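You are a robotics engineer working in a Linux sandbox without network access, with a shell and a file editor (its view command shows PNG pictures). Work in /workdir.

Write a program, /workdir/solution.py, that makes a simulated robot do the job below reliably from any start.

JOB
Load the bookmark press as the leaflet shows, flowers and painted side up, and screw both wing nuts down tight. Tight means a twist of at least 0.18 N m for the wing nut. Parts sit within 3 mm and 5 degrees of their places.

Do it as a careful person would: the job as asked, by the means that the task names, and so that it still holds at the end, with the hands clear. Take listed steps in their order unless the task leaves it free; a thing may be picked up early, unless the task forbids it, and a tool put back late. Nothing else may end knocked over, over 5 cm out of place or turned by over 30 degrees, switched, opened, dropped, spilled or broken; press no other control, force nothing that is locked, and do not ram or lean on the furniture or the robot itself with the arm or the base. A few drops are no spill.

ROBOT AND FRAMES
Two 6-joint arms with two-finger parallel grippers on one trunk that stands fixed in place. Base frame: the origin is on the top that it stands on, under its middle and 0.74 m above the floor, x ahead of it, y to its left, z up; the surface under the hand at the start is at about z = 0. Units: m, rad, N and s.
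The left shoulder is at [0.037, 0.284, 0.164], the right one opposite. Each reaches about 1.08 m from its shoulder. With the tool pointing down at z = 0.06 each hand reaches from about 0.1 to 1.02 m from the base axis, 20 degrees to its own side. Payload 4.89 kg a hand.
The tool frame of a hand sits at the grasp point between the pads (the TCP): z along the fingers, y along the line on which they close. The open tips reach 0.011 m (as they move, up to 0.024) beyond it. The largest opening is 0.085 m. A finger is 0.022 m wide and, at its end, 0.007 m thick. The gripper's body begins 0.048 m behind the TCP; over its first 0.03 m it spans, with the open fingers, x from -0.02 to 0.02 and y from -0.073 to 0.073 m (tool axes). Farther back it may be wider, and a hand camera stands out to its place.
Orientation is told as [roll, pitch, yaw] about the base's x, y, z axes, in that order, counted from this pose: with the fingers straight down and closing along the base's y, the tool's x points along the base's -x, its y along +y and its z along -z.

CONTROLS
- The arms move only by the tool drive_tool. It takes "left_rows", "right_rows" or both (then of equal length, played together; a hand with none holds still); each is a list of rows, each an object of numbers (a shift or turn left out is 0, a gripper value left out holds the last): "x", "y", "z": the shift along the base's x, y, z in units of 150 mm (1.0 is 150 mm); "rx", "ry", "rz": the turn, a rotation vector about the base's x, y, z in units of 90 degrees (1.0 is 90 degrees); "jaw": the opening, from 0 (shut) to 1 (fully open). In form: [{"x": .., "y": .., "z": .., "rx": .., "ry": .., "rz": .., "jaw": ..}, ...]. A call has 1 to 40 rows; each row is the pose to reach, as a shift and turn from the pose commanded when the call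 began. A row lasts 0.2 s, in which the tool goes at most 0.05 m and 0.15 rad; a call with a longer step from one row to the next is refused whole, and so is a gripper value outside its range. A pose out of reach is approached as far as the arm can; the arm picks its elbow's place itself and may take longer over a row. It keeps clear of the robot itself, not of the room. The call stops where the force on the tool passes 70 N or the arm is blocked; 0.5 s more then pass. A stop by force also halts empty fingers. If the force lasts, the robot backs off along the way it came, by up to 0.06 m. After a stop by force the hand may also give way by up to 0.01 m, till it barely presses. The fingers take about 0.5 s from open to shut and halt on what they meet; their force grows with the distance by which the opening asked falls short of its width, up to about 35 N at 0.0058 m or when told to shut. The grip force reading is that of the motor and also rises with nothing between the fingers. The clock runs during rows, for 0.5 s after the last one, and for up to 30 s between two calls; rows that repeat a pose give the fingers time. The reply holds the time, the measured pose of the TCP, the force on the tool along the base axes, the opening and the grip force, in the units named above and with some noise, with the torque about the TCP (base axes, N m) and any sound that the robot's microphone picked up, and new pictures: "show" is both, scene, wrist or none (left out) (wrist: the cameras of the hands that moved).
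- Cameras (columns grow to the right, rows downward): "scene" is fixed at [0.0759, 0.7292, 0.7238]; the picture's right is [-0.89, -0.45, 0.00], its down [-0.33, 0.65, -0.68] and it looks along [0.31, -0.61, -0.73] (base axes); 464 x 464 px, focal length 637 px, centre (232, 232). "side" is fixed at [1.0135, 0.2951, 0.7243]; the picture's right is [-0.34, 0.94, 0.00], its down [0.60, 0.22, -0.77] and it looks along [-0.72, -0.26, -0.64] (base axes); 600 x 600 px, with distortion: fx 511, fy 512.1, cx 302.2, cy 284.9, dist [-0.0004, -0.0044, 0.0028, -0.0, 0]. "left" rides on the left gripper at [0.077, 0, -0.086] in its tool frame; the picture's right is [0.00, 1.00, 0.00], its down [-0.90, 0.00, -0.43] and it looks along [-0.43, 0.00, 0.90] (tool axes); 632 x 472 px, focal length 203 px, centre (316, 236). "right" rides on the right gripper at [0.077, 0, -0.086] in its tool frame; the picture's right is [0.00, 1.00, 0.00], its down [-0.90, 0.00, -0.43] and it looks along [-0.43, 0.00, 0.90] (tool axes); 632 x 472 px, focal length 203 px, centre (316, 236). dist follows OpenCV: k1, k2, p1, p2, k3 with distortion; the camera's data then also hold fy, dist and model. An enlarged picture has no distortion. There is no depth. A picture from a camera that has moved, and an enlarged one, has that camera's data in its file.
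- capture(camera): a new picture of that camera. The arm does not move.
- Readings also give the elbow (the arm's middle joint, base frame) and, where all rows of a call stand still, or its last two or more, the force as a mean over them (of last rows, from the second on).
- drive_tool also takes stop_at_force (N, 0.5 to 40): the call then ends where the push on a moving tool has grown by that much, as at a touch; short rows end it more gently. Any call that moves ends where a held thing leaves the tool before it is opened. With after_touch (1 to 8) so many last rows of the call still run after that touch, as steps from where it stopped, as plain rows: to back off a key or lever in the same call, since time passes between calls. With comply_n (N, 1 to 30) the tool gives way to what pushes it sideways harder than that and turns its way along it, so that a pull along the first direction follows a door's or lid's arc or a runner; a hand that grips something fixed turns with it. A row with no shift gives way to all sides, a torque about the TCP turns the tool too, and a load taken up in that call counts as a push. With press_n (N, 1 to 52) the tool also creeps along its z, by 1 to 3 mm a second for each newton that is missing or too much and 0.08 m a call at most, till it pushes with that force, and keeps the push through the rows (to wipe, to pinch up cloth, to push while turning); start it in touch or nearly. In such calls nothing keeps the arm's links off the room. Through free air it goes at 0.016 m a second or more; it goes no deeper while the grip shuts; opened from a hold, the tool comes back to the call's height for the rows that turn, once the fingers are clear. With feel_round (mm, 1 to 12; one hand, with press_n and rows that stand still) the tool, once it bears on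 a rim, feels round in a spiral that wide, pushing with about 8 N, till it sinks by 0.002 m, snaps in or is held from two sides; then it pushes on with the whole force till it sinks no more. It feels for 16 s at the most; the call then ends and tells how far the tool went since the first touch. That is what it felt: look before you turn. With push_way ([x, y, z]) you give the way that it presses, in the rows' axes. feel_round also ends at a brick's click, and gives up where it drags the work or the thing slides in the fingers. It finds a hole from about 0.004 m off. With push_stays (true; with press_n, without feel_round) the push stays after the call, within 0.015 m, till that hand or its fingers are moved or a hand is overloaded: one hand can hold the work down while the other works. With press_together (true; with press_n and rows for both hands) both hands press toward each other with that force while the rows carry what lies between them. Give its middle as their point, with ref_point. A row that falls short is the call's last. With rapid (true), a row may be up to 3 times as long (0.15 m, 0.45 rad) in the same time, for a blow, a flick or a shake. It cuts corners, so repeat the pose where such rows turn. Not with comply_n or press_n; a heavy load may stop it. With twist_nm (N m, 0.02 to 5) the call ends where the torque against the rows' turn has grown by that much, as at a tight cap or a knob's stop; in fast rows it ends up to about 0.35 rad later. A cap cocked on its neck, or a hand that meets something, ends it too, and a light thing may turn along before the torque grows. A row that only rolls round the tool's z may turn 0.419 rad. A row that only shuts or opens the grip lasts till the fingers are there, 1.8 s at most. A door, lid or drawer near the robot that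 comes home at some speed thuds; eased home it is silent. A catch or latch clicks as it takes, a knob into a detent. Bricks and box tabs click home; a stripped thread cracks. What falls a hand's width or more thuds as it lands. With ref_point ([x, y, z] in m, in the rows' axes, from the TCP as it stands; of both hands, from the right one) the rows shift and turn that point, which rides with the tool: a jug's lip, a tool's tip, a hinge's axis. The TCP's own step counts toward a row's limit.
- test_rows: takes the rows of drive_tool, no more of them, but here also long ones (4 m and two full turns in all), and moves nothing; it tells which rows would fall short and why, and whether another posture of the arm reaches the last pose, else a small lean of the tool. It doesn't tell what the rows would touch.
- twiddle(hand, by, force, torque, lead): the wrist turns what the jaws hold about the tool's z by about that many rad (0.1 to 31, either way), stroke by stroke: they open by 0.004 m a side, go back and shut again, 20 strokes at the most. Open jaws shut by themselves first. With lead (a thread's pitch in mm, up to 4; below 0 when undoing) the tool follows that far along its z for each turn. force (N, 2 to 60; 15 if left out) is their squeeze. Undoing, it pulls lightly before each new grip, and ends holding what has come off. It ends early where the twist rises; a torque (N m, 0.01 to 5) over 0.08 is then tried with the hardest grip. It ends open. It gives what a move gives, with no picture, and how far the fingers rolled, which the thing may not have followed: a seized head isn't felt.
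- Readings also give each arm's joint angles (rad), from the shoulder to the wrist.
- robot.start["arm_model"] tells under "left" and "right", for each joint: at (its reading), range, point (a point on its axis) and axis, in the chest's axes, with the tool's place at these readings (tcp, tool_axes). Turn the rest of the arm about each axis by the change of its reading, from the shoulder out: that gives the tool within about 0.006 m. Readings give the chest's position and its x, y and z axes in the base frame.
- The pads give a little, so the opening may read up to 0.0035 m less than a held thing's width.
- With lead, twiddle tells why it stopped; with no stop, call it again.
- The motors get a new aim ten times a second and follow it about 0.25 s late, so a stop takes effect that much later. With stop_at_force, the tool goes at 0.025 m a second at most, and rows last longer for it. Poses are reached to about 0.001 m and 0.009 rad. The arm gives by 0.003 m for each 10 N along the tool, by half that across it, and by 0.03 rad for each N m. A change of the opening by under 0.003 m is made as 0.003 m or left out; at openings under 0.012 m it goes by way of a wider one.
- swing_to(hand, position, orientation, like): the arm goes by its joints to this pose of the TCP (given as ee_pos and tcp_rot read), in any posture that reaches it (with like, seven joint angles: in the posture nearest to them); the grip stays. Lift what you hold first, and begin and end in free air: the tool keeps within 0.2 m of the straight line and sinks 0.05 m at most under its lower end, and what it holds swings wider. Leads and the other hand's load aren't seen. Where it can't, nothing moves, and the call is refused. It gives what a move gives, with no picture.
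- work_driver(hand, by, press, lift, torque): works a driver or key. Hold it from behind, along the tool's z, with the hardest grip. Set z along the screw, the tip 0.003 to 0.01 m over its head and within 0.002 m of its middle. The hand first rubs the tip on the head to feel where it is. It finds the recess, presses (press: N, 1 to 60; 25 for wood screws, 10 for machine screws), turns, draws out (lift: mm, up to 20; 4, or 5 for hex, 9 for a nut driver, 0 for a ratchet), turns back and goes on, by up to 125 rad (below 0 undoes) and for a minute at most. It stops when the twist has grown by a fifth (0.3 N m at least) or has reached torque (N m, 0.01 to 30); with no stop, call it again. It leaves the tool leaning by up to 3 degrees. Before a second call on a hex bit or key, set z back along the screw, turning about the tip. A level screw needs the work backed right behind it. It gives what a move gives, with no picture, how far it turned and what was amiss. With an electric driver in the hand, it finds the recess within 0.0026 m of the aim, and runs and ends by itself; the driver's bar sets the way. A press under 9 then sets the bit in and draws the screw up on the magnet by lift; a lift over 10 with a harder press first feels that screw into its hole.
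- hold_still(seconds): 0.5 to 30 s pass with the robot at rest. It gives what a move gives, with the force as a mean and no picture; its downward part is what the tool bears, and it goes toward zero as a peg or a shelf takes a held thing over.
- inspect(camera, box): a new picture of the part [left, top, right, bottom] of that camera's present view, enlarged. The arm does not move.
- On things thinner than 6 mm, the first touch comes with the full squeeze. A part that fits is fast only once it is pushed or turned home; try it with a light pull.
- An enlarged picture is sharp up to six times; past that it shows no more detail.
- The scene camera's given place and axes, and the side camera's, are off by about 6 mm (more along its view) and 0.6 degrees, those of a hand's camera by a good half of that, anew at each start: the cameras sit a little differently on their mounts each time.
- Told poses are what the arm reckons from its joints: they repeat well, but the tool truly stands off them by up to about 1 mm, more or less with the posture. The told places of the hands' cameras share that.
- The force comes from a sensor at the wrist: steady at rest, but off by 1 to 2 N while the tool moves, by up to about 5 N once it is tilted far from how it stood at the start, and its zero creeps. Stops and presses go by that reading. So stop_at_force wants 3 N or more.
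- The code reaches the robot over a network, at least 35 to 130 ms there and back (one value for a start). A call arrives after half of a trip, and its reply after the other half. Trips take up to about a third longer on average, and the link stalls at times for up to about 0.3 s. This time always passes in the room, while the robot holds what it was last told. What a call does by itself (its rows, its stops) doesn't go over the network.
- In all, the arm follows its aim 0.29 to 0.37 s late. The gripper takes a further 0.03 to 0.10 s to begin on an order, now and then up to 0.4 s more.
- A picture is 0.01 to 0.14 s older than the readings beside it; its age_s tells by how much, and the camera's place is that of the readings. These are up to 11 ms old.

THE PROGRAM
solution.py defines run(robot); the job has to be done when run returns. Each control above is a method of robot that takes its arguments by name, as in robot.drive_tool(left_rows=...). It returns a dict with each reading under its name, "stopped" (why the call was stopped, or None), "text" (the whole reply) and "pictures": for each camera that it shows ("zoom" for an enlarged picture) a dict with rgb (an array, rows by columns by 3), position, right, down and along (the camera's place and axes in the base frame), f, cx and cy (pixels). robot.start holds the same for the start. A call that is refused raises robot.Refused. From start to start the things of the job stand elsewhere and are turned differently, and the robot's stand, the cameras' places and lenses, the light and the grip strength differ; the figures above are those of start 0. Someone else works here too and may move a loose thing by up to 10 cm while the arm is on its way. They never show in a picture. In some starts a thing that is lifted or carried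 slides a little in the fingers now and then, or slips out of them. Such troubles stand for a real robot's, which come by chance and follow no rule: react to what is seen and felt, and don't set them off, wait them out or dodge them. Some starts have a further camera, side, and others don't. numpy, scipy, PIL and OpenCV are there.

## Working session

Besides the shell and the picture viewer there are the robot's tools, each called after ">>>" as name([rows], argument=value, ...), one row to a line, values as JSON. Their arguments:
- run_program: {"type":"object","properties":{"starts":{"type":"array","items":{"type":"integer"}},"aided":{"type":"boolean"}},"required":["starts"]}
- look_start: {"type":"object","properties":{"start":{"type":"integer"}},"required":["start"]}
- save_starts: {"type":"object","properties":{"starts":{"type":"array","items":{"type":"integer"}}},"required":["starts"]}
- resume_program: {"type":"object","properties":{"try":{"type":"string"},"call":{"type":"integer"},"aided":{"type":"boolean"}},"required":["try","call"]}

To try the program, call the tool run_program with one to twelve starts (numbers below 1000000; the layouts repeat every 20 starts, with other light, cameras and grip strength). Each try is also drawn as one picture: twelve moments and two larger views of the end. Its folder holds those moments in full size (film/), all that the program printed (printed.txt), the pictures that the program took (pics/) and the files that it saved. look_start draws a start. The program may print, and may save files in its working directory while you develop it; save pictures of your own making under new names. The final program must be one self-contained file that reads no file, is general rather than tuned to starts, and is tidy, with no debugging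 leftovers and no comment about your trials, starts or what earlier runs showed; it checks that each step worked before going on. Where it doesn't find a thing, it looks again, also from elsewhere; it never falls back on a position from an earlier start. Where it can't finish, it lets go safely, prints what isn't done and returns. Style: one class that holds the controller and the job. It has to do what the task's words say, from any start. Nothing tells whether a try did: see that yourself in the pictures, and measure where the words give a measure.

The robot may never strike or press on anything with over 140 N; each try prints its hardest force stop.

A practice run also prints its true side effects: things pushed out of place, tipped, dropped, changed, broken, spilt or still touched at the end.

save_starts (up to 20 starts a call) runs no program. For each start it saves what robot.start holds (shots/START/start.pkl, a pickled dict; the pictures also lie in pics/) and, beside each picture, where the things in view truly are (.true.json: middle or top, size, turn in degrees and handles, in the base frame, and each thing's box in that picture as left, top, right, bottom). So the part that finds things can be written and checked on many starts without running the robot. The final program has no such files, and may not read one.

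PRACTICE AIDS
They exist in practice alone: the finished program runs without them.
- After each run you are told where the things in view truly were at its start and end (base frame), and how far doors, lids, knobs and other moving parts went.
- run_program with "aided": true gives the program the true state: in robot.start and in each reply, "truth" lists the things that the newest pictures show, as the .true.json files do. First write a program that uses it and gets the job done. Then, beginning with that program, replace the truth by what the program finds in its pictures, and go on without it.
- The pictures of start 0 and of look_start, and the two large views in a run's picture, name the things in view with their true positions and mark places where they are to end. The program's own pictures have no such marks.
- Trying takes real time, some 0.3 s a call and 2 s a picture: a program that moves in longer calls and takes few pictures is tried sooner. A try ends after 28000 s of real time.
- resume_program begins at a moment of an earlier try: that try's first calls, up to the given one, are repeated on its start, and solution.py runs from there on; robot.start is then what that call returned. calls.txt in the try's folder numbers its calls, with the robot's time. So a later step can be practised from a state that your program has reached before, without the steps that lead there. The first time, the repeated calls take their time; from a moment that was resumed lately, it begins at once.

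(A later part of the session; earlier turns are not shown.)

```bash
        for height in (0, 0.1, 0, 0.18, 0):
            self.travel(hand, shifted(station(), UP * height))
            view = self.look(hand)
            load = held(view)
            aim = station()
            if self.see_press(view) and not height and gap(aim, station())[0] < 0.012:
                return view, load
        raise RuntimeError("the press is not in sight")

    # ------------------------------------------------------------ the sheets

    def find_sheet(self, kind):
        """The pose of a loose sheet of this kind, looked for where it was and then all over the table."""
        def spot(view, x, y, radius):
            for floor in (RAIL_TOP, 0, BOARD_TOP, self.stack_top(), BOLT_TOP):
                found = [pose for pose in self.any_way_round(view, kind, x, y, floor, radius)
                         if norm(pose[:2, 3] - self.press[:2, 3]) > 0.02 or pose[2, 3] > self.stack_top() + 0.002]
                if found:
                    return min(found, key=lambda pose: norm(pose[:2, 3] - (x, y)))
            return None

        entry = next((entry for entry in self.loose if entry[0] == kind), None)
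        self.loose = [other for other in self.loose if other is not entry]
        if entry:
            x, y = entry[1][:2, 3]
            hand = self.choose(self.hands_for([x, y])[0])
            self.grip(hand, 0.07)
            self.travel(hand, tool_at([np.clip(x + 0.04, 0.35, 0.42), np.clip(y, -0.42, 0.42), 0.17]))
            pose = spot(self.look(hand), x, y, 0.14)
            if pose is not None:
                return pose
        for hand in SIDE:
            for view in self.survey(hand, OVERVIEW):
                self.see_press(view)
                pose = spot(view, *view["camera"][:2, 3], 0.26)
                if pose is not None:
                    return pose
        raise RuntimeError(f"the {kind} was not found")

    def take_sheet(self, kind, sheet):
        """Pinch a sheet by its long edges and lift it. Returns the hand and the sheet's pose in the tool's frame."""
        def grasp():
            bottom = sheet[2, 3] - THICKNESS[kind]
            depth = 0.0026 if abs(bottom - RAIL_TOP) < 0.003 else -0.0005
            return sheet @ frame([0.008, 0, finger_reach(SHEET_WIDTH) - THICKNESS[kind] - depth], DOWN)

        for hand in self.hands_for(sheet[:3, 3]):
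            self.choose(hand)
            self.grip(hand, 0.07)
            path = self.plan(hand, shifted(grasp(), 0.05 * UP), grasp())
            if path:
                break
        else:
            raise RuntimeError(f"the {kind} is out of reach")
        self.follow(hand, path)
        for last in (False, True):
            found = self.find_slabs(self.look(hand), kind, [sheet], 0.008)
            if not found:
                raise RuntimeError(f"the {kind} is no longer where it was")
            sheet = found[0] if tilt(found[0]) > 0.03 else level(*found[0][:3, 3], heading(found[0]))
            if not last:
                self.settle(hand, shifted(grasp(), 0.025 * UP))
                self.lower(hand, grasp(), 0.004)
                if self.pose(hand)[2, 3] > grasp()[2, 3] + 0.005:
                    raise RuntimeError(f"the fingers met something above the {kind}")
        held = inv(self.pose(hand)) @ sheet
        self.grip(hand, SHEET_WIDTH - 0.007)
        self.check_grip(hand, SHEET_WIDTH)
        self.taken_at[hand] = self.pose(hand)
        self.rise(hand, TRAVEL_Z)
        held[1, 3] = 0
        return hand, held

    def check_grip(self, hand, width):
        if abs(self.opening(hand) - width) > 0.004:
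            self.taken_at.pop(hand, None)
            raise RuntimeError(f"the {hand} hand does not hold its part")

    def see_held_sheet(self, view, kind, held):
        """The held sheet's pose in the tool's frame, measured anew. It is added to what blocks the view."""
        hand, shape = view["hand"], self.shapes[kind]
        self.check_grip(hand, SHEET_WIDTH)
        tool, freedom = self.pose(hand), (0.005, 0.001, 0.003, 0.03, 0.05, 0.01)
        sheet, support = fit([view], shape, tool @ held, freedom)
        if support < 0.55:
            slides = itertools.product(np.arange(-0.03, 0.031, 0.005), (0, 0.004, -0.004), np.arange(-16, 17, 4) * DEG)
            sheet, support = max((fit([view], shape, tool @ held @ frame([x, 0, z], rot([0, pitch, 0])), freedom)
                                  for x, z, pitch in slides), key=lambda result: result[1])
        if support < 0.45:
            raise RuntimeError(f"the {kind} is not seen in the hand")
        zooms = [self.magnify(view, apply(sheet, [end * BOLT_X, 0, 0]), 0.07) for end in (-1, 1)]
        sheet = fit([view] + zooms, shape, sheet, freedom, 0.001)[0]
        view["solids"] = view["solids"] + solids_at(shape, sheet)
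        return inv(tool) @ sheet

    def bolt_in_hole(self, hand, sheet):
        """Whether the bolt under the camera shows its steel in the held sheet's hole."""
        view = self.look(hand)
        zoom = self.magnify(view, apply(sheet, [-BOLT_X, 0, 0]), 0.02)
        tints = self.tints(zoom, np.c_[circle(0.0015), np.zeros(16)] + self.bolt(-1))
        return len(tints) > 0 and norm(np.median(tints, 0) - TINT["steel"]) < 0.15

    def slip_on(self, hand, kind, held):
        """Bring the held sheet's holes down over both bolts and let go."""
        def crosswise():
            yaw = heading(self.press) - np.copysign(np.pi / 2, heading(self.press))
            return tool_at(apply(level(*self.press[:2, 3], TRAVEL_Z, yaw), [0.03, 0, 0]), yaw)

        for _ in range(4):
            view, held = self.hover_over_press(hand, crosswise, lambda view: self.see_held_sheet(view, kind, held))
            rear, front = self.see_bolt(view, -1), self.see_bolt(view, 1)
            if rear is None or front is None or abs(norm(front - rear) - 2 * BOLT_X) > 0.003:
                continue
            self.press = level(*(rear + front)[:2] / 2, 0, np.arctan2(*(front - rear)[1::-1]))
            above = shifted(self.press, UP * (BOLT_TOP + 0.004 + THICKNESS[kind]))
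            self.travel(hand, shifted(above, 0.015 * UP) @ inv(held))
            held = self.see_held_sheet(self.look(hand), kind, held)
            self.settle(hand, above @ inv(held))
            if not self.bolt_in_hole(hand, above):
                continue
            tips = apply(above @ inv(held), finger_corners(SHEET_WIDTH))[:, 2].min()
            drop = min(tips, BOLT_TOP + 0.004) - self.stack_top() - 0.0015
            self.lower(hand, shifted(above, -0.012 * UP) @ inv(held), 0.012, force=4)
            if self.pose(hand)[2, 3] < (above @ inv(held))[2, 3] - 0.0095:
                self.lower(hand, shifted(above, -drop * UP) @ inv(held), 0.002, force=6)
                if self.bolt_in_hole(hand, self.pose(hand) @ held):
                    del self.taken_at[hand]
                    self.grip(hand, 0.07)
                    return
        raise RuntimeError(f"the {kind} did not go onto the bolts")

    def check_layer(self, hand, kind):
        """See that the sheet lies flat on the stack with both bolts through it; push it down if it hangs."""
        top = self.stack_top() + THICKNESS[kind]
        for _ in range(3):
            self.travel(hand, tool_at(apply(self.press, [0.04, 0, 0.14]), heading(self.press)))
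            view = self.look(hand)
            found = [pose for lift in (0, 0.008, 0.016, 0.024)
                     for pose in self.find_slabs(view, kind, [shifted(self.press, UP * (top + lift))], 0.008)]
            if not found:
                break
            ends = apply(found[0], [[-0.05, 0, 0], [0.05, 0, 0]])
            if ends[:, 2].max() < top + 0.002:
                self.stack.append(kind)
                return
            self.grip(hand, 0.03)
            push = tool_at(ends[ends[:, 2].argmax()] + UP * finger_reach(0.03), heading(self.press))
            self.travel(hand, shifted(push, 0.01 * UP))
            self.lower(hand, shifted(push, UP * (top - ends[:, 2].max() - 0.001)), force=6)
            self.rise(hand, TRAVEL_Z)
            self.grip(hand, 0.07)
        raise RuntimeError(f"the {kind} does not lie flat on the stack")

    def lay(self, kind):
        sheet = self.find_sheet(kind)
        self.loose.insert(0, (kind, sheet))
        hand, held = self.take_sheet(kind, sheet)
        self.slip_on(hand, kind, held)
        del self.loose[0]
        self.check_layer(hand, kind)

    # ------------------------------------------------------------ the nuts

    def steel_spots(self, views):
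        """Places of small grey things on the table, the likeliest first."""
        cell, grey, count = 0.003, 0, 1e-3
        for view in views:
            image, valid, points = top_view(view, np.array([0.35, self.middle, 0.012]), 0.6, cell)
            valid &= norm(points[..., :2] - view["camera"][:2, 3], axis=2) < 0.38
            steel = np.exp(-0.5 * (norm(chroma(image) - self.wood[view["hand"]] - TINT["steel"], axis=2) / 0.1) ** 2)
            grey, count = grey + valid * steel, count + valid
        grey = (grey / count).astype(np.float32)
        spots = cv2.GaussianBlur(grey, (0, 0), 2) - 1.5 * cv2.GaussianBlur(grey, (0, 0), 8)
        local = apply(inv(self.leaflet), points)
        open_table = (points[..., 0] > 0.05) & (local[..., 0] < np.where(np.abs(local[..., 1]) < 0.22, 0, 0.19))
        peaks = (spots == cv2.dilate(spots, np.ones((13, 13)))) & (spots > 0.06) & open_table
        off_press = np.any(np.abs(apply(inv(self.press), points[peaks]))[:, :2] > (0.125, 0.05), 1)
        return points[peaks][np.argsort(-spots[peaks] * np.where(off_press, 1, 0.1))][:6]

    def best_nut(self, views, starts, freedom):
        return max((fit(views, self.nut, start, freedom, 0.0015) for start in starts),
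                   key=lambda result: result[1], default=(None, 0))

    def examine(self, place):
        """The pose of a loose nut near this place, from two enlarged pictures; None if there is none."""
        hand = self.choose(self.hands_for(place)[0])
        self.grip(hand, 0.085)
        y = np.clip(place[1], -0.4, 0.4)
        x = np.clip(place[0], np.interp(abs(y), (0.15, 0.3), (0.29, 0.35)), self.leaflet[0, 3] - 0.06)
        attitudes = [(0, 0)] + list(itertools.product((30, 55, 72, 90, 110, 130), (0, -19, 19, -40, 40)))
        guesses = [frame(place, rot(UP * yaw * DEG) @ rot([slope * DEG, 0, 0]) @ rot(UP * roll * DEG))
                   for slope, roll in attitudes for yaw in range(0, 360 if slope else 180, 12)]
        zooms, sightings = [], []
        for yaw in (-60, 60):
            self.travel(hand, tool_at([x, y, 0.17], yaw * DEG))
            zooms.append(self.magnify(self.look(hand), place, 0.08))
            matches = itertools.islice(search(zooms[-1], self.nut, guesses, 0.02, 0.0007), 16)
            fits = [fit(zooms[-1:], self.nut, match, (0.005,) * 3 + (0.2,) * 3, 0.0015) for match in matches]
            sightings.append([pose for pose, _ in sorted(fits, key=lambda result: -result[1])[:4]])
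        starts, eyes = [], [zoom["camera"][:3, 3] for zoom in zooms]
        for pair in itertools.product(*sightings):
            rays = np.column_stack([pose[:3, 3] - eye for pose, eye in zip(pair, eyes)])
            lengths = np.linalg.lstsq(rays * [1, -1], eyes[1] - eyes[0], rcond=None)[0]
            starts += [frame((sum(eyes) + rays @ lengths) / 2, pose[:3, :3]) for pose in pair]
        nut, support = self.best_nut(zooms, starts, (0.005,) * 3 + (0.2,) * 3)
        on_bolt = nut is not None and any(norm(nut[:3, 3] - self.bolt(end)) < 0.015 for end in self.nuts)
        return nut if support > 0.36 and not on_bolt else None

    def find_nut(self):
        nut = None if self.last_nut is None else self.examine(self.last_nut)
        for hand in SIDE if nut is None else ():
            views = self.survey(hand, OVERVIEW)
            self.see_press(views[0])
            nut = next((nut for nut in map(self.examine, self.steel_spots(views)) if nut is not None), None)
            if nut is not None:
                break
        self.last_nut = None if nut is None else nut[:3, 3]
        if nut is None:
            raise RuntimeError("no loose wing nut was found")
        return nut

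    def pinch_pose(self, nut, yaw, pitch):
        """The tool's pose for a pinch across the wing tips."""
        wing_tips = apply(nut, [[-NUT_SPAN / 2, 0, 0.006], [NUT_SPAN / 2, 0, 0.006]])
        slope = np.arcsin(nut[2, 0]) * np.sign(np.sin(heading(nut) - yaw))
        tool = tool_at([0, 0, 0], yaw, pitch, slope - np.clip(slope, -20 * DEG, 20 * DEG))
        pad = [-0.006 * np.sign(pitch), 0, finger_reach(NUT_SPAN) - 0.005]
        tool = shifted(tool, wing_tips.mean(0) - apply(tool, pad))
        floor = apply(nut, self.nut["edges"][:, 0])[:, 2].min()
        lowest = max(floor + 0.0006, wing_tips[:, 2].min() - 0.007)
        return shifted(tool, UP * (lowest - apply(tool, finger_corners(NUT_SPAN))[:, 2].min()))

    @staticmethod
    def ways_to_set_down(held):
        """(cost, yaw, pitch), best first: leave the nut standing, or else lying with its wings toward the robot."""
        ways = []
        for yaw, pitch in itertools.product((0, -90, 90), range(-20, 71, 10)):
            nut = tool_at([0, 0, 0], yaw * DEG, pitch * DEG) @ held
            slope = tilt(nut) / DEG
            cost = slope if slope < 27 else 130 + abs(slope - 90) + 30 * nut[0, 2]
            ways.append((cost + abs(pitch) / 10 + abs(yaw) / 3, yaw * DEG, pitch * DEG))
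        return sorted(ways)

    def take_nut(self, nut):
        """Pinch a nut and lift it. Returns the hand and the nut's pose in the tool's frame."""
        def cost(way):
            held = inv(self.pinch_pose(nut, heading(nut) + way[0] + way[1], way[2])) @ nut
            effort = -100 if held[2, 2] < -0.98 else self.ways_to_set_down(held)[0][0]
            return effort + (8 * abs(way[1]) + 1.2 * abs(way[2])) / DEG + np.sin(heading(nut)) * -np.sign(way[0])

        ways = sorted(itertools.product((-np.pi / 2, np.pi / 2), np.array([0, -8, 8]) * DEG,
                                        np.array([0, -20, 20, 35, 50]) * DEG), key=cost)
        for hand, (side, skew, pitch) in itertools.product(self.hands_for(nut[:3, 3]), ways):
            self.choose(hand)
            pinch = self.pinch_pose(nut, heading(nut) + side + skew, pitch)
            path = self.plan(hand, shifted(pinch, 0.04 * UP), pinch, opening=0.044)
            if path:
                break
        else:
            raise RuntimeError("the wing nut is out of reach")
        self.grip(hand, 0.044)
        self.follow(hand, path)
        zoom = self.magnify(self.look(hand), nut[:3, 3], 0.05)
        starts = [nut, *itertools.islice(search(zoom, self.nut, [nut], 0.005, 0.0005), 2)]
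        nut, support = self.best_nut([zoom], starts, (0.0007,) * 3 + (0.03,) * 3)
        if support < 0.33:
            raise RuntimeError("the wing nut is no longer where it was")
        pinch = self.pinch_pose(nut, heading(nut) + side + skew, pitch)
        self.settle(hand, shifted(pinch, 0.02 * UP))
        if self.lower(hand, pinch):
            self.move(hand, shifted(self.pose(hand), 0.0015 * UP))
        held = inv(self.pose(hand)) @ nut
        self.grip(hand, 0.02)
        self.check_grip(hand, NUT_SPAN)
        self.taken_at[hand] = self.pose(hand)
        self.rise(hand, TRAVEL_Z)
        self.check_grip(hand, NUT_SPAN)
        held[1, 3] = 0
        return hand, held

    def set_down(self, hand, held):
        """Put the held nut on the hand's rest board, standing if the hand can lean far enough."""
        points = np.r_[apply(held, self.nut["edges"][:, 0]), finger_corners(NUT_SPAN)]
        for (_, yaw, pitch), spot in itertools.product(self.ways_to_set_down(held), self.stages[hand]):
            tool = tool_at([0, 0, 0], yaw, pitch)
            tool = shifted(tool, [*(spot - apply(tool, held[:3, 3]))[:2], BOARD_TOP - apply(tool, points)[:, 2].min()])
            path = self.plan(hand, shifted(tool, 0.025 * UP), tool)
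            if path:
                break
        else:
            raise RuntimeError("there is no room to set the wing nut down")
        self.follow(hand, path)
        self.check_grip(hand, NUT_SPAN)
        self.lower(hand, shifted(tool, -0.012 * UP), 0.017)
        self.last_nut = apply(self.pose(hand), held[:3, 3])
        del self.taken_at[hand]
        self.grip(hand, 0.046)
        self.rise(hand, TRAVEL_Z)

    def see_held_nut(self, view, held):
        """The held nut's pose in the tool's frame, measured anew."""
        self.check_grip(view["hand"], NUT_SPAN)
        tool = self.pose(view["hand"])
        zoom = self.magnify(view, apply(tool, held[:3, 3]), 0.04)
        guesses = [tool @ frame(held[:3, 3], rot([0, pitch * DEG, 0]) @ held[:3, :3]) for pitch in range(-20, 21, 10)]
        starts = [tool @ held, *itertools.islice(search(zoom, self.nut, guesses, 0.008, 0.0004), 4)]
        nut, support = self.best_nut([zoom], starts, (0.003, 0.003, 0.001, 0.1, 0.02, 0.05))
        if support < 0.3:
            raise RuntimeError("the wing nut is not seen in the hand")
        return inv(tool) @ nut

    def stroke_start(self, hand, end):
        """A yaw from which this hand can turn half a turn and a little more over the bolt, or None."""
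        place = self.bolt(end) + 0.023 * UP
        for yaw in np.array([95, 60, 130, 25, 160, -10]) * DEG:
            sweep = [tool_at(place, yaw - turn) for turn in (0, 1.7, 3.4)]
            if self.plan(hand, tool_at([*place[:2], TRAVEL_Z], yaw), *sweep, opening=0.042):
                return yaw
        return None

    def start_thread(self, hand, held):
        """Set the upright nut on a free bolt and give it its first half turn."""
        for end in sorted({-1, 1} - set(self.nuts), key=lambda end: -self.bolt(end)[1] * SIDE[hand]):
            yaw = self.stroke_start(hand, end)
            if yaw is not None:
                break
        else:
            raise RuntimeError("the free bolt is out of reach")
        for _ in range(4):
            view, held = self.hover_over_press(hand, lambda: tool_at([*self.bolt(end)[:2], TRAVEL_Z + 0.01], yaw),
                                               lambda view: self.see_held_nut(view, held))
            if held[2, 2] > -np.cos(5 * DEG):
                return self.set_down(hand, held)
            top = self.see_bolt(view, end)
            if top is None:
                continue
            tool = tool_at([0, 0, 0], yaw)
            tool = shifted(tool, top - apply(tool @ held, [0, 0, -NUT_HEIGHT / 2]))
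            self.settle(hand, shifted(tool, 0.004 * UP))
            touched = self.lower(hand, shifted(tool, -0.007 * UP), 0.011)
            if touched and self.pose(hand)[2, 3] < tool[2, 3] - 0.0015:
                self.check_grip(hand, NUT_SPAN)
                del self.taken_at[hand]
                self.turn(hand, -np.pi, 0.2, press_n=3, twist_nm=0.12)
                self.grip(hand, 0.042)
                self.last_nut, self.nuts[end] = None, hand
                return None
        raise RuntimeError("the wing nut did not go onto the bolt")

    def see_nut_on_bolt(self, hand, end):
        """The pose of the nut on this bolt, from above it; None if there is none."""
        self.choose(hand)
        self.grip(hand, 0.07)
        yaw = self.stroke_start(hand, end)
        if yaw is None:
            raise RuntimeError("the wing nut on the bolt is out of reach")
        view, _ = self.hover_over_press(hand, lambda: tool_at([*self.bolt(end)[:2], 0.15], yaw), lambda view: None)
        place = self.bolt(end) + 0.003 * UP
        zooms = [self.magnify(view, place, 0.055)]
        self.move(hand, tool_at([*place[:2], 0.15], yaw - np.pi / 2))
        zooms.append(self.magnify(self.look(hand), place, 0.055))
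        starts = [level(*place + UP * z, turn * DEG) for z in (-0.003, 0, 0.003) for turn in range(0, 180, 10)]
        nut, support = self.best_nut(zooms, starts, (0.002, 0.002, 0.003, 0.03, 0.03, 0.2))
        return (nut if support > 0.3 else None), yaw

    def screw_down(self, hand, nut, top_yaw):
        """Grip the wings by their faces, run the nut down stroke by stroke and tighten it."""
        def twist():
            return self.now[hand + "_moment"][2] - unloaded

        end_yaw = top_yaw - np.pi - 0.2
        yaw = top_yaw - (top_yaw - heading(nut)) % np.pi
        place = nut[:3, 3] + UP * (0.0018 + finger_reach(0.003))
        self.grip(hand, 0.042)
        self.travel(hand, tool_at(place + 0.02 * UP, yaw))
        self.settle(hand, tool_at(place + 0.012 * UP, yaw))
        if self.lower(hand, tool_at(place, yaw)):
            raise RuntimeError("the fingers met something above the wing nut")
        unloaded, slack = self.now[hand + "_moment"][2], 3
        if nut[2, 3] - NUT_HEIGHT / 2 < self.stack_top() + 0.0008:
            slack = 0
        self.grip(hand, 0)
        for _ in range(90):
            if not 0.0015 < self.opening(hand) < 0.007:
                raise RuntimeError("the fingers do not hold the wings")
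            yaw += wrap(lean_and_yaw(self.pose(hand))[1] - yaw)
            if yaw - end_yaw < 0.15:
                self.grip(hand, 0.042)
                self.turn(hand, np.pi, 0.4)
                yaw += np.pi
                self.grip(hand, 0)
            elif slack >= 3:
                angle = yaw - end_yaw - 0.05
                near = self.pose(hand)[2, 3] - place[2] + nut[2, 3] - NUT_HEIGHT / 2 < self.stack_top() + 0.002
                if self.turn(hand, -angle, 0.12 if near else 0.3, angle / (2 * np.pi) * THREAD_PITCH, twist_nm=0.09):
                    slack = 0
                else:
                    yaw -= angle
            else:
                self.turn(hand, -0.1, 0.1, press_n=HOLD_DOWN)
                if twist() >= TWIST:
                    self.grip(hand, 0.042)
                    return
                slack = slack + 1 if twist() < 0.08 else 0
        raise RuntimeError("the wing nut does not come tight")

    def tighten(self, end):
        """Screw the nut on this bolt tight, and see that it sits on the board."""
        hand = self.nuts[end]
        self.tight.discard(end)
        for turned in (False, True):
            nut, yaw = self.see_nut_on_bolt(hand, end)
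            if nut is None:
                del self.nuts[end]
                raise RuntimeError("the wing nut is not on its bolt")
            if not turned:
                self.screw_down(hand, nut, yaw)
        if nut[2, 3] - NUT_HEIGHT / 2 > self.stack_top() + 0.002:
            raise RuntimeError("the wing nut has stopped above the board")
        self.tight.add(end)

    def fasten(self):
        """Bring one more nut onto a bolt, standing it up first if need be, and screw it tight."""
        for _ in range(6):
            for end in set(self.nuts) - self.tight:
                return self.tighten(end)
            hand, held = self.take_nut(self.find_nut())
            if held[2, 2] < -np.cos(5 * DEG):
                self.start_thread(hand, held)
            else:
                self.set_down(hand, held)
        raise RuntimeError("the wing nut could not be stood up")

    # ------------------------------------------------------------ the job

    def run(self):
        try:
            for hand in SIDE:
                self.rise(hand, 0.34)
            self.persist(3, self.take_stock)
            for kind in ORDER:
                self.persist(6, self.lay, kind)
            while len(self.tight) < 2:
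                self.persist(8, self.fasten)
            self.persist(3, self.tighten, next(iter(self.nuts)))
        except RuntimeError as trouble:
            print(f"Stopped: {trouble}.")
        try:
            for hand in SIDE:
                self.let_go(hand)
                self.park(hand)
        except RuntimeError as trouble:
            print(f"The hands are not parked: {trouble}.")
        left = [f"lay the {kind}" for kind in ORDER[len(self.stack) - 1:]]
        left += ["screw a wing nut tight"] * (2 - len(self.tight))
        print("Not done: " + ", ".join(left) + "." if left else "The press is loaded and both wing nuts are tight.")


def run(robot):
    BookmarkPress(robot).run()
EOF
cat > dev.py <<'EOF'


# ======== development wrapper (not part of the final program)
import pickle, time, traceback, os, sys
_fit=fit
LOG=open('log.txt','w')
def log(*a):
    print(*a,file=LOG); LOG.flush()
def brief(x):
    if isinstance(x,np.ndarray):
        if x.shape==(4,4):
            if x[2,2]<-0.1 or True:
                return f"[{x[0,3]*1000:.1f} {x[1,3]*1000:.1f} {x[2,3]*1000:.1f} h{heading(x)/DEG:.1f} t{tilt(x)/DEG:.1f}]"
        return np.array2string(x,precision=4,suppress_small=True,threshold=20).replace('\n','')
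    if isinstance(x,dict): return '<view>' if 'image' in x else '<dict>'
    if isinstance(x,(list,tuple)): return '('+' '.join(brief(y) for y in x[:6])+')'
    if isinstance(x,(float,np.floating)): return f'{x:.4g}'
    if callable(x): return '<f>'
    return str(x)
class Dev(BookmarkPress):
    depth=0; ncall=0; nimg=0; npic=0; fits=[]
    def call(self,control,**k):
        r=super().call(control,**k)
        if control!='test_rows':
            notes=[l for l in r['text'].split('\n') if l and not l.startswith(('left_','right_','chest','clock')) and 'joints allow' not in l] if 'left_ee_pos' in r else []
            h='left' if 'left_rows' in k else 'right'
            if control=='drive_tool' and (r['stopped'] or notes or len(k)>1): log('  '*self.depth,'.',r['clock'],{a:b for a,b in k.items() if 'rows' not in a},r['stopped'],r[h+'_ee_pos'],r[h+'_tcp_rot'][2],'F',r[h+'_ft_force'],'Mz',r[h+'_moment'][2],'w',r[h+'_grip_width'],notes)
        for t in r.get('truth') or []:
            if any(w in t['name'] for w in ('nut','press b','card','blotter')) and 'rest' not in t['name'] and r.get('pictures') and control=='capture':
                key=(t['name'],tuple(t['centre']),t['yaw'],t['tilt'])
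                if key not in self.seen and t['centre'][2]<0.075: self.seen.add(key); log('  '*self.depth,'  TRUTH',*key)
        return r
    seen=set()
    def save(self,name,items):
        for views,shape,pose,sup in items:
            for v in views[-2:]:
                im=np.clip(v['image'][...,::-1],0,255).astype(np.uint8).copy()
                X,_=outline(shape,pose,v['camera'][:3,3])
                for u in project(v,X[in_sight(v,X)]): cv2.circle(im,tuple(np.round(u*4).astype(int)),3,(0,255,0),-1,cv2.LINE_AA,2)
                cv2.putText(im,f'{name} {sup:.2f} t{self.now["clock"]:.0f}',(5,22),0,0.7,(0,0,255),2)
                cv2.imwrite(f'o{self.nimg:03d}_{name}.jpg',im); self.nimg+=1
def fit(views,shape,guess,freedom,reach=0.003):
    r=_fit(views,shape,guess,freedom,reach); Dev.fits.append((views,shape,r[0],r[1])); return r
def traced(name,pic):
    f=getattr(BookmarkPress,name)
    def g(self,*a,**k):
        quiet=name in('find_slabs','best_nut','see_bolt','see_press','bolt_in_hole','see_held_sheet','see_held_nut','steel_spots','stroke_start')
        if not quiet: log('  '*self.depth,self.now['clock'],name,*map(brief,a))
        self.depth+=1; n=len(Dev.fits)
        try: r=f(self,*a,**k)
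        except RuntimeError as e:
            self.depth-=1
            if not getattr(e,'told',0):
                e.told=1; log('  '*self.depth,'!!!',self.now['clock'],name,e); TROUBLE.append(f"{self.now['clock']:.0f} {name}: {e}")
                F=Dev.fits[n:]
                if F and pic: self.save('X'+name,[max(F,key=lambda x:x[3])])
            raise
        self.depth-=1
        F=Dev.fits[n:]
        sup=sorted((round(float(x[3]),2) for x in F),reverse=True)[:4]
        if r is not None or quiet: log('  '*self.depth,'->',name,a[1] if name=='find_slabs' else '',brief(r),sup if pic else '',brief(self.press) if name=='see_press' else '')
        if F and pic and (r is not None and len(r) if name=='find_slabs' else True): self.save(name,[F[-1] if name=='see_held_sheet' else max(F,key=lambda x:x[3])])
        if self.depth<=1: del Dev.fits[:]
        return r
    setattr(Dev,name,g)
TROUBLE=[]
for n in 'take_stock lay find_sheet take_sheet slip_on check_layer fasten find_nut examine take_nut set_down start_thread see_nut_on_bolt screw_down tighten see_press bolt_in_hole steel_spots stroke_start'.split(): traced(n,False)
for n in 'find_slabs best_nut see_bolt see_held_sheet see_held_nut'.split(): traced(n,True)
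def run(robot):
    d=Dev(robot); t=time.process_time()
    try: d.run()
    except Exception: log(traceback.format_exc()); print(traceback.format_exc()[-600:])
    log('mount',{h:(m[:3,3]*1000).round(1).tolist() for h,m in d.mount.items()},'leaflet',brief(d.leaflet),'cpu',time.process_time()-t)
    print('; '.join(TROUBLE)[:500])
EOF
cat core.py dev.py > solution.py; python3 -c "import solution"; rm -f log.txt; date
```

```text
zero 379.8 [0.3979, 0.0681, 0.0896] [0.014, 0.002, 1.342] F [-1.3, 0.9, -0.5] M [-0.01, -0.07, -0.03] w 0.0032 30.7 []
NUTS [([0.398, 0.068, 0.063], 77.0, 0, [0.054, 0.072])] [([0.323, 0.046, 0.031], 17.0)] [[0.042, 0.054]]
pressed 382.6 [0.398, 0.0681, 0.0895] [0.012, 0.002, 1.342] F [-5.7, 3.6, 20.3] M [0.08, 0.09, -0.04] w 0.0032 30.5 []
0 0.0895 1.229 0.13 [-5.9, 3.2, 21.2] 0.0032 []
1 0.0895 1.11 0.17 [-5.2, 3.2, 18.1] 0.0032 []
2 0.0895 0.99 0.19 [-6.2, 3.4, 20.9] 0.0032 []
NUTS [([0.398, 0.068, 0.063], 57.0, 0, [0.054, 0.072])] [([0.323, 0.046, 0.031], 16.0)] [[0.042, 0.054]]
3 0.0895 0.871 0.23 [-5.2, 3.1, 18.3] 0.0032 []
4 0.0895 0.752 0.28 [-5.5, 3.2, 21.3] 0.0036 []
5 0.0894 0.632 0.37 [-2.5, 4.7, 20.5] 0.0036 []
NUTS [([0.398, 0.068, 0.063], 37.0, 0, [0.054, 0.072])] [([0.323, 0.047, 0.031], 16.0)] [[0.042, 0.054]]
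6 0.0894 0.515 0.42 [-1.4, 1.6, 20.1] 0.0036 []
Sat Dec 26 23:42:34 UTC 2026
```

>>> run_program(starts=[0], aided=true)

```text
start 0: the program ran to its end; ended at 43 s after 42 calls; force stops 0; side effects: none; picture: runs/019_start0/film.png
truly, at the start (base frame, m): bookmark press base middle [0.322, 0.044, 0.031], turned 18.0 degrees; corrugated card middle [0.337, 0.252, 0.021], turned -7.0 degrees; pansy blotter middle [0.345, -0.341, 0.022], turned -2.0 degrees; corrugated card middle [0.349, -0.257, 0.021], turned -2.0 degrees; daisy blotter middle [0.358, 0.419, 0.022], turned -7.0 degrees; corrugated card middle [0.348, 0.335, 0.021], turned -7.0 degrees; painted press board middle [0.352, -0.173, 0.025], turned -2.0 degrees; wing nut middle [0.48, 0.139, 0.007], turned -33.0 degrees; wing nut middle [0.472, -0.039, 0.007], turned -117.0 degrees; bookmark press leaflet middle [0.614, 0.014, 0.133], turned -91.0 degrees; blotter rest board middle [0.316, -0.256, 0.01], turned -92.0 degrees; card rest board middle [0.315, 0.34, 0.01], turned -97.0 degrees; brush washer plug middle [0.824, 0.2, 0.06], turned 90.0 degrees; bud vase middle [0.85, 0.0, 0.067], turned 0.0 degrees; lantern base middle [0.632, -0.36, -0.163], turned -90.0 degrees; paint tube middle [0.94, -0.07, 0.064], turned 80.0 degrees
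truly, at the end (base frame, m): bookmark press base middle [0.322, 0.044, 0.031], turned 18.0 degrees; corrugated card middle [0.337, 0.252, 0.021], turned -7.0 degrees; pansy blotter middle [0.345, -0.341, 0.022], turned -2.0 degrees; corrugated card middle [0.349, -0.257, 0.021], turned -2.0 degrees; daisy blotter middle [0.358, 0.419, 0.022], turned -7.0 degrees; corrugated card middle [0.348, 0.335, 0.021], turned -7.0 degrees; painted press board middle [0.352, -0.173, 0.025], turned -2.0 degrees; wing nut middle [0.48, 0.139, 0.007], turned -33.0 degrees; wing nut middle [0.472, -0.039, 0.007], turned -117.0 degrees; card rest board middle [0.315, 0.34, 0.01], turned -97.0 degrees
Stopped: the left hand has no clear way.
Not done: lay the card, lay the pansy blotter, lay the card, lay the daisy blotter, lay the card, lay the painted board, screw a wing nut tight, screw a wing nut tight.
15 take_stock: the left hand has no clear way; 27 take_stock: the left hand has no clear way; 39 take_stock: the left hand has no clear way
```

```bash
cd /workdir; ls; wc -l core.py dev.py; ls runs | tail -5; cat runs/019_start0/log.txt | head -50; cat runs/019_start0/calls.txt | head -50
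```

```text
cal0.py
cal1.py
core.py
data
dev.py
leaf.py
lib0.py
lib1.py
m0.py
mont.py
nut.py
nuts20.py
pics
runs
shots
solution.py
start0
t1.py
t2.py
t3.py
t4.py
t5.py
t6.py
truth.py
v
vis.py
 1170 core.py
   74 dev.py
 1244 total
018_start16
018_start17
018_start18
018_start19
019_start0
 2.6 take_stock
     TRUTH bookmark press base (0.322, 0.044, 0.031) 18.0 0
     TRUTH corrugated card (0.337, 0.252, 0.021) -7.0 0
     TRUTH pansy blotter (0.345, -0.341, 0.022) -2.0 0
     TRUTH corrugated card (0.349, -0.257, 0.021) -2.0 0
     TRUTH daisy blotter (0.358, 0.419, 0.022) -7.0 0
     TRUTH corrugated card (0.348, 0.335, 0.021) -7.0 0
     TRUTH painted press board (0.352, -0.173, 0.025) -2.0 0
     TRUTH wing nut (0.48, 0.139, 0.007) -33.0 90
     TRUTH wing nut (0.472, -0.039, 0.007) -117.0 90
 !!! 14.9 take_stock the left hand has no clear way
 14.9 take_stock
 !!! 26.9 take_stock the left hand has no clear way
 26.9 take_stock
 !!! 38.8 take_stock the left hand has no clear way
mount {'left': [0.0, 0.0, 0.0], 'right': [0.0, 0.0, 0.0]} leaflet None cpu 0.56582717
1 1.3 s drive_tool
2 2.6 s drive_tool
3 2.7 s test_rows
4 5.2 s drive_tool
5 6.3 s drive_tool
6 6.4 s test_rows
7 8.5 s drive_tool
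8 8.6 s capture
9 8.7 s test_rows
10 10.8 s drive_tool
11 10.9 s capture
12 11.1 s test_rows
13 14.9 s drive_tool
14 15.1 s capture
15 15.2 s test_rows
16 15.3 s test_rows
17 16.4 s drive_tool
18 16.5 s test_rows
19 20.4 s drive_tool
20 20.5 s capture
21 20.6 s test_rows
22 22.7 s drive_tool
23 22.8 s capture
24 23.0 s test_rows
25 26.9 s drive_tool
26 27.0 s capture
27 27.1 s test_rows
28 27.2 s test_rows
29 28.3 s drive_tool
30 28.4 s test_rows
31 32.4 s drive_tool
32 32.4 s capture
33 32.6 s test_rows
34 34.7 s drive_tool
35 34.8 s capture
36 34.9 s test_rows
37 38.8 s drive_tool
38 38.9 s capture
39 39.0 s test_rows
40 39.2 s test_rows
41 39.3 s test_rows
42 43.2 s drive_tool
```

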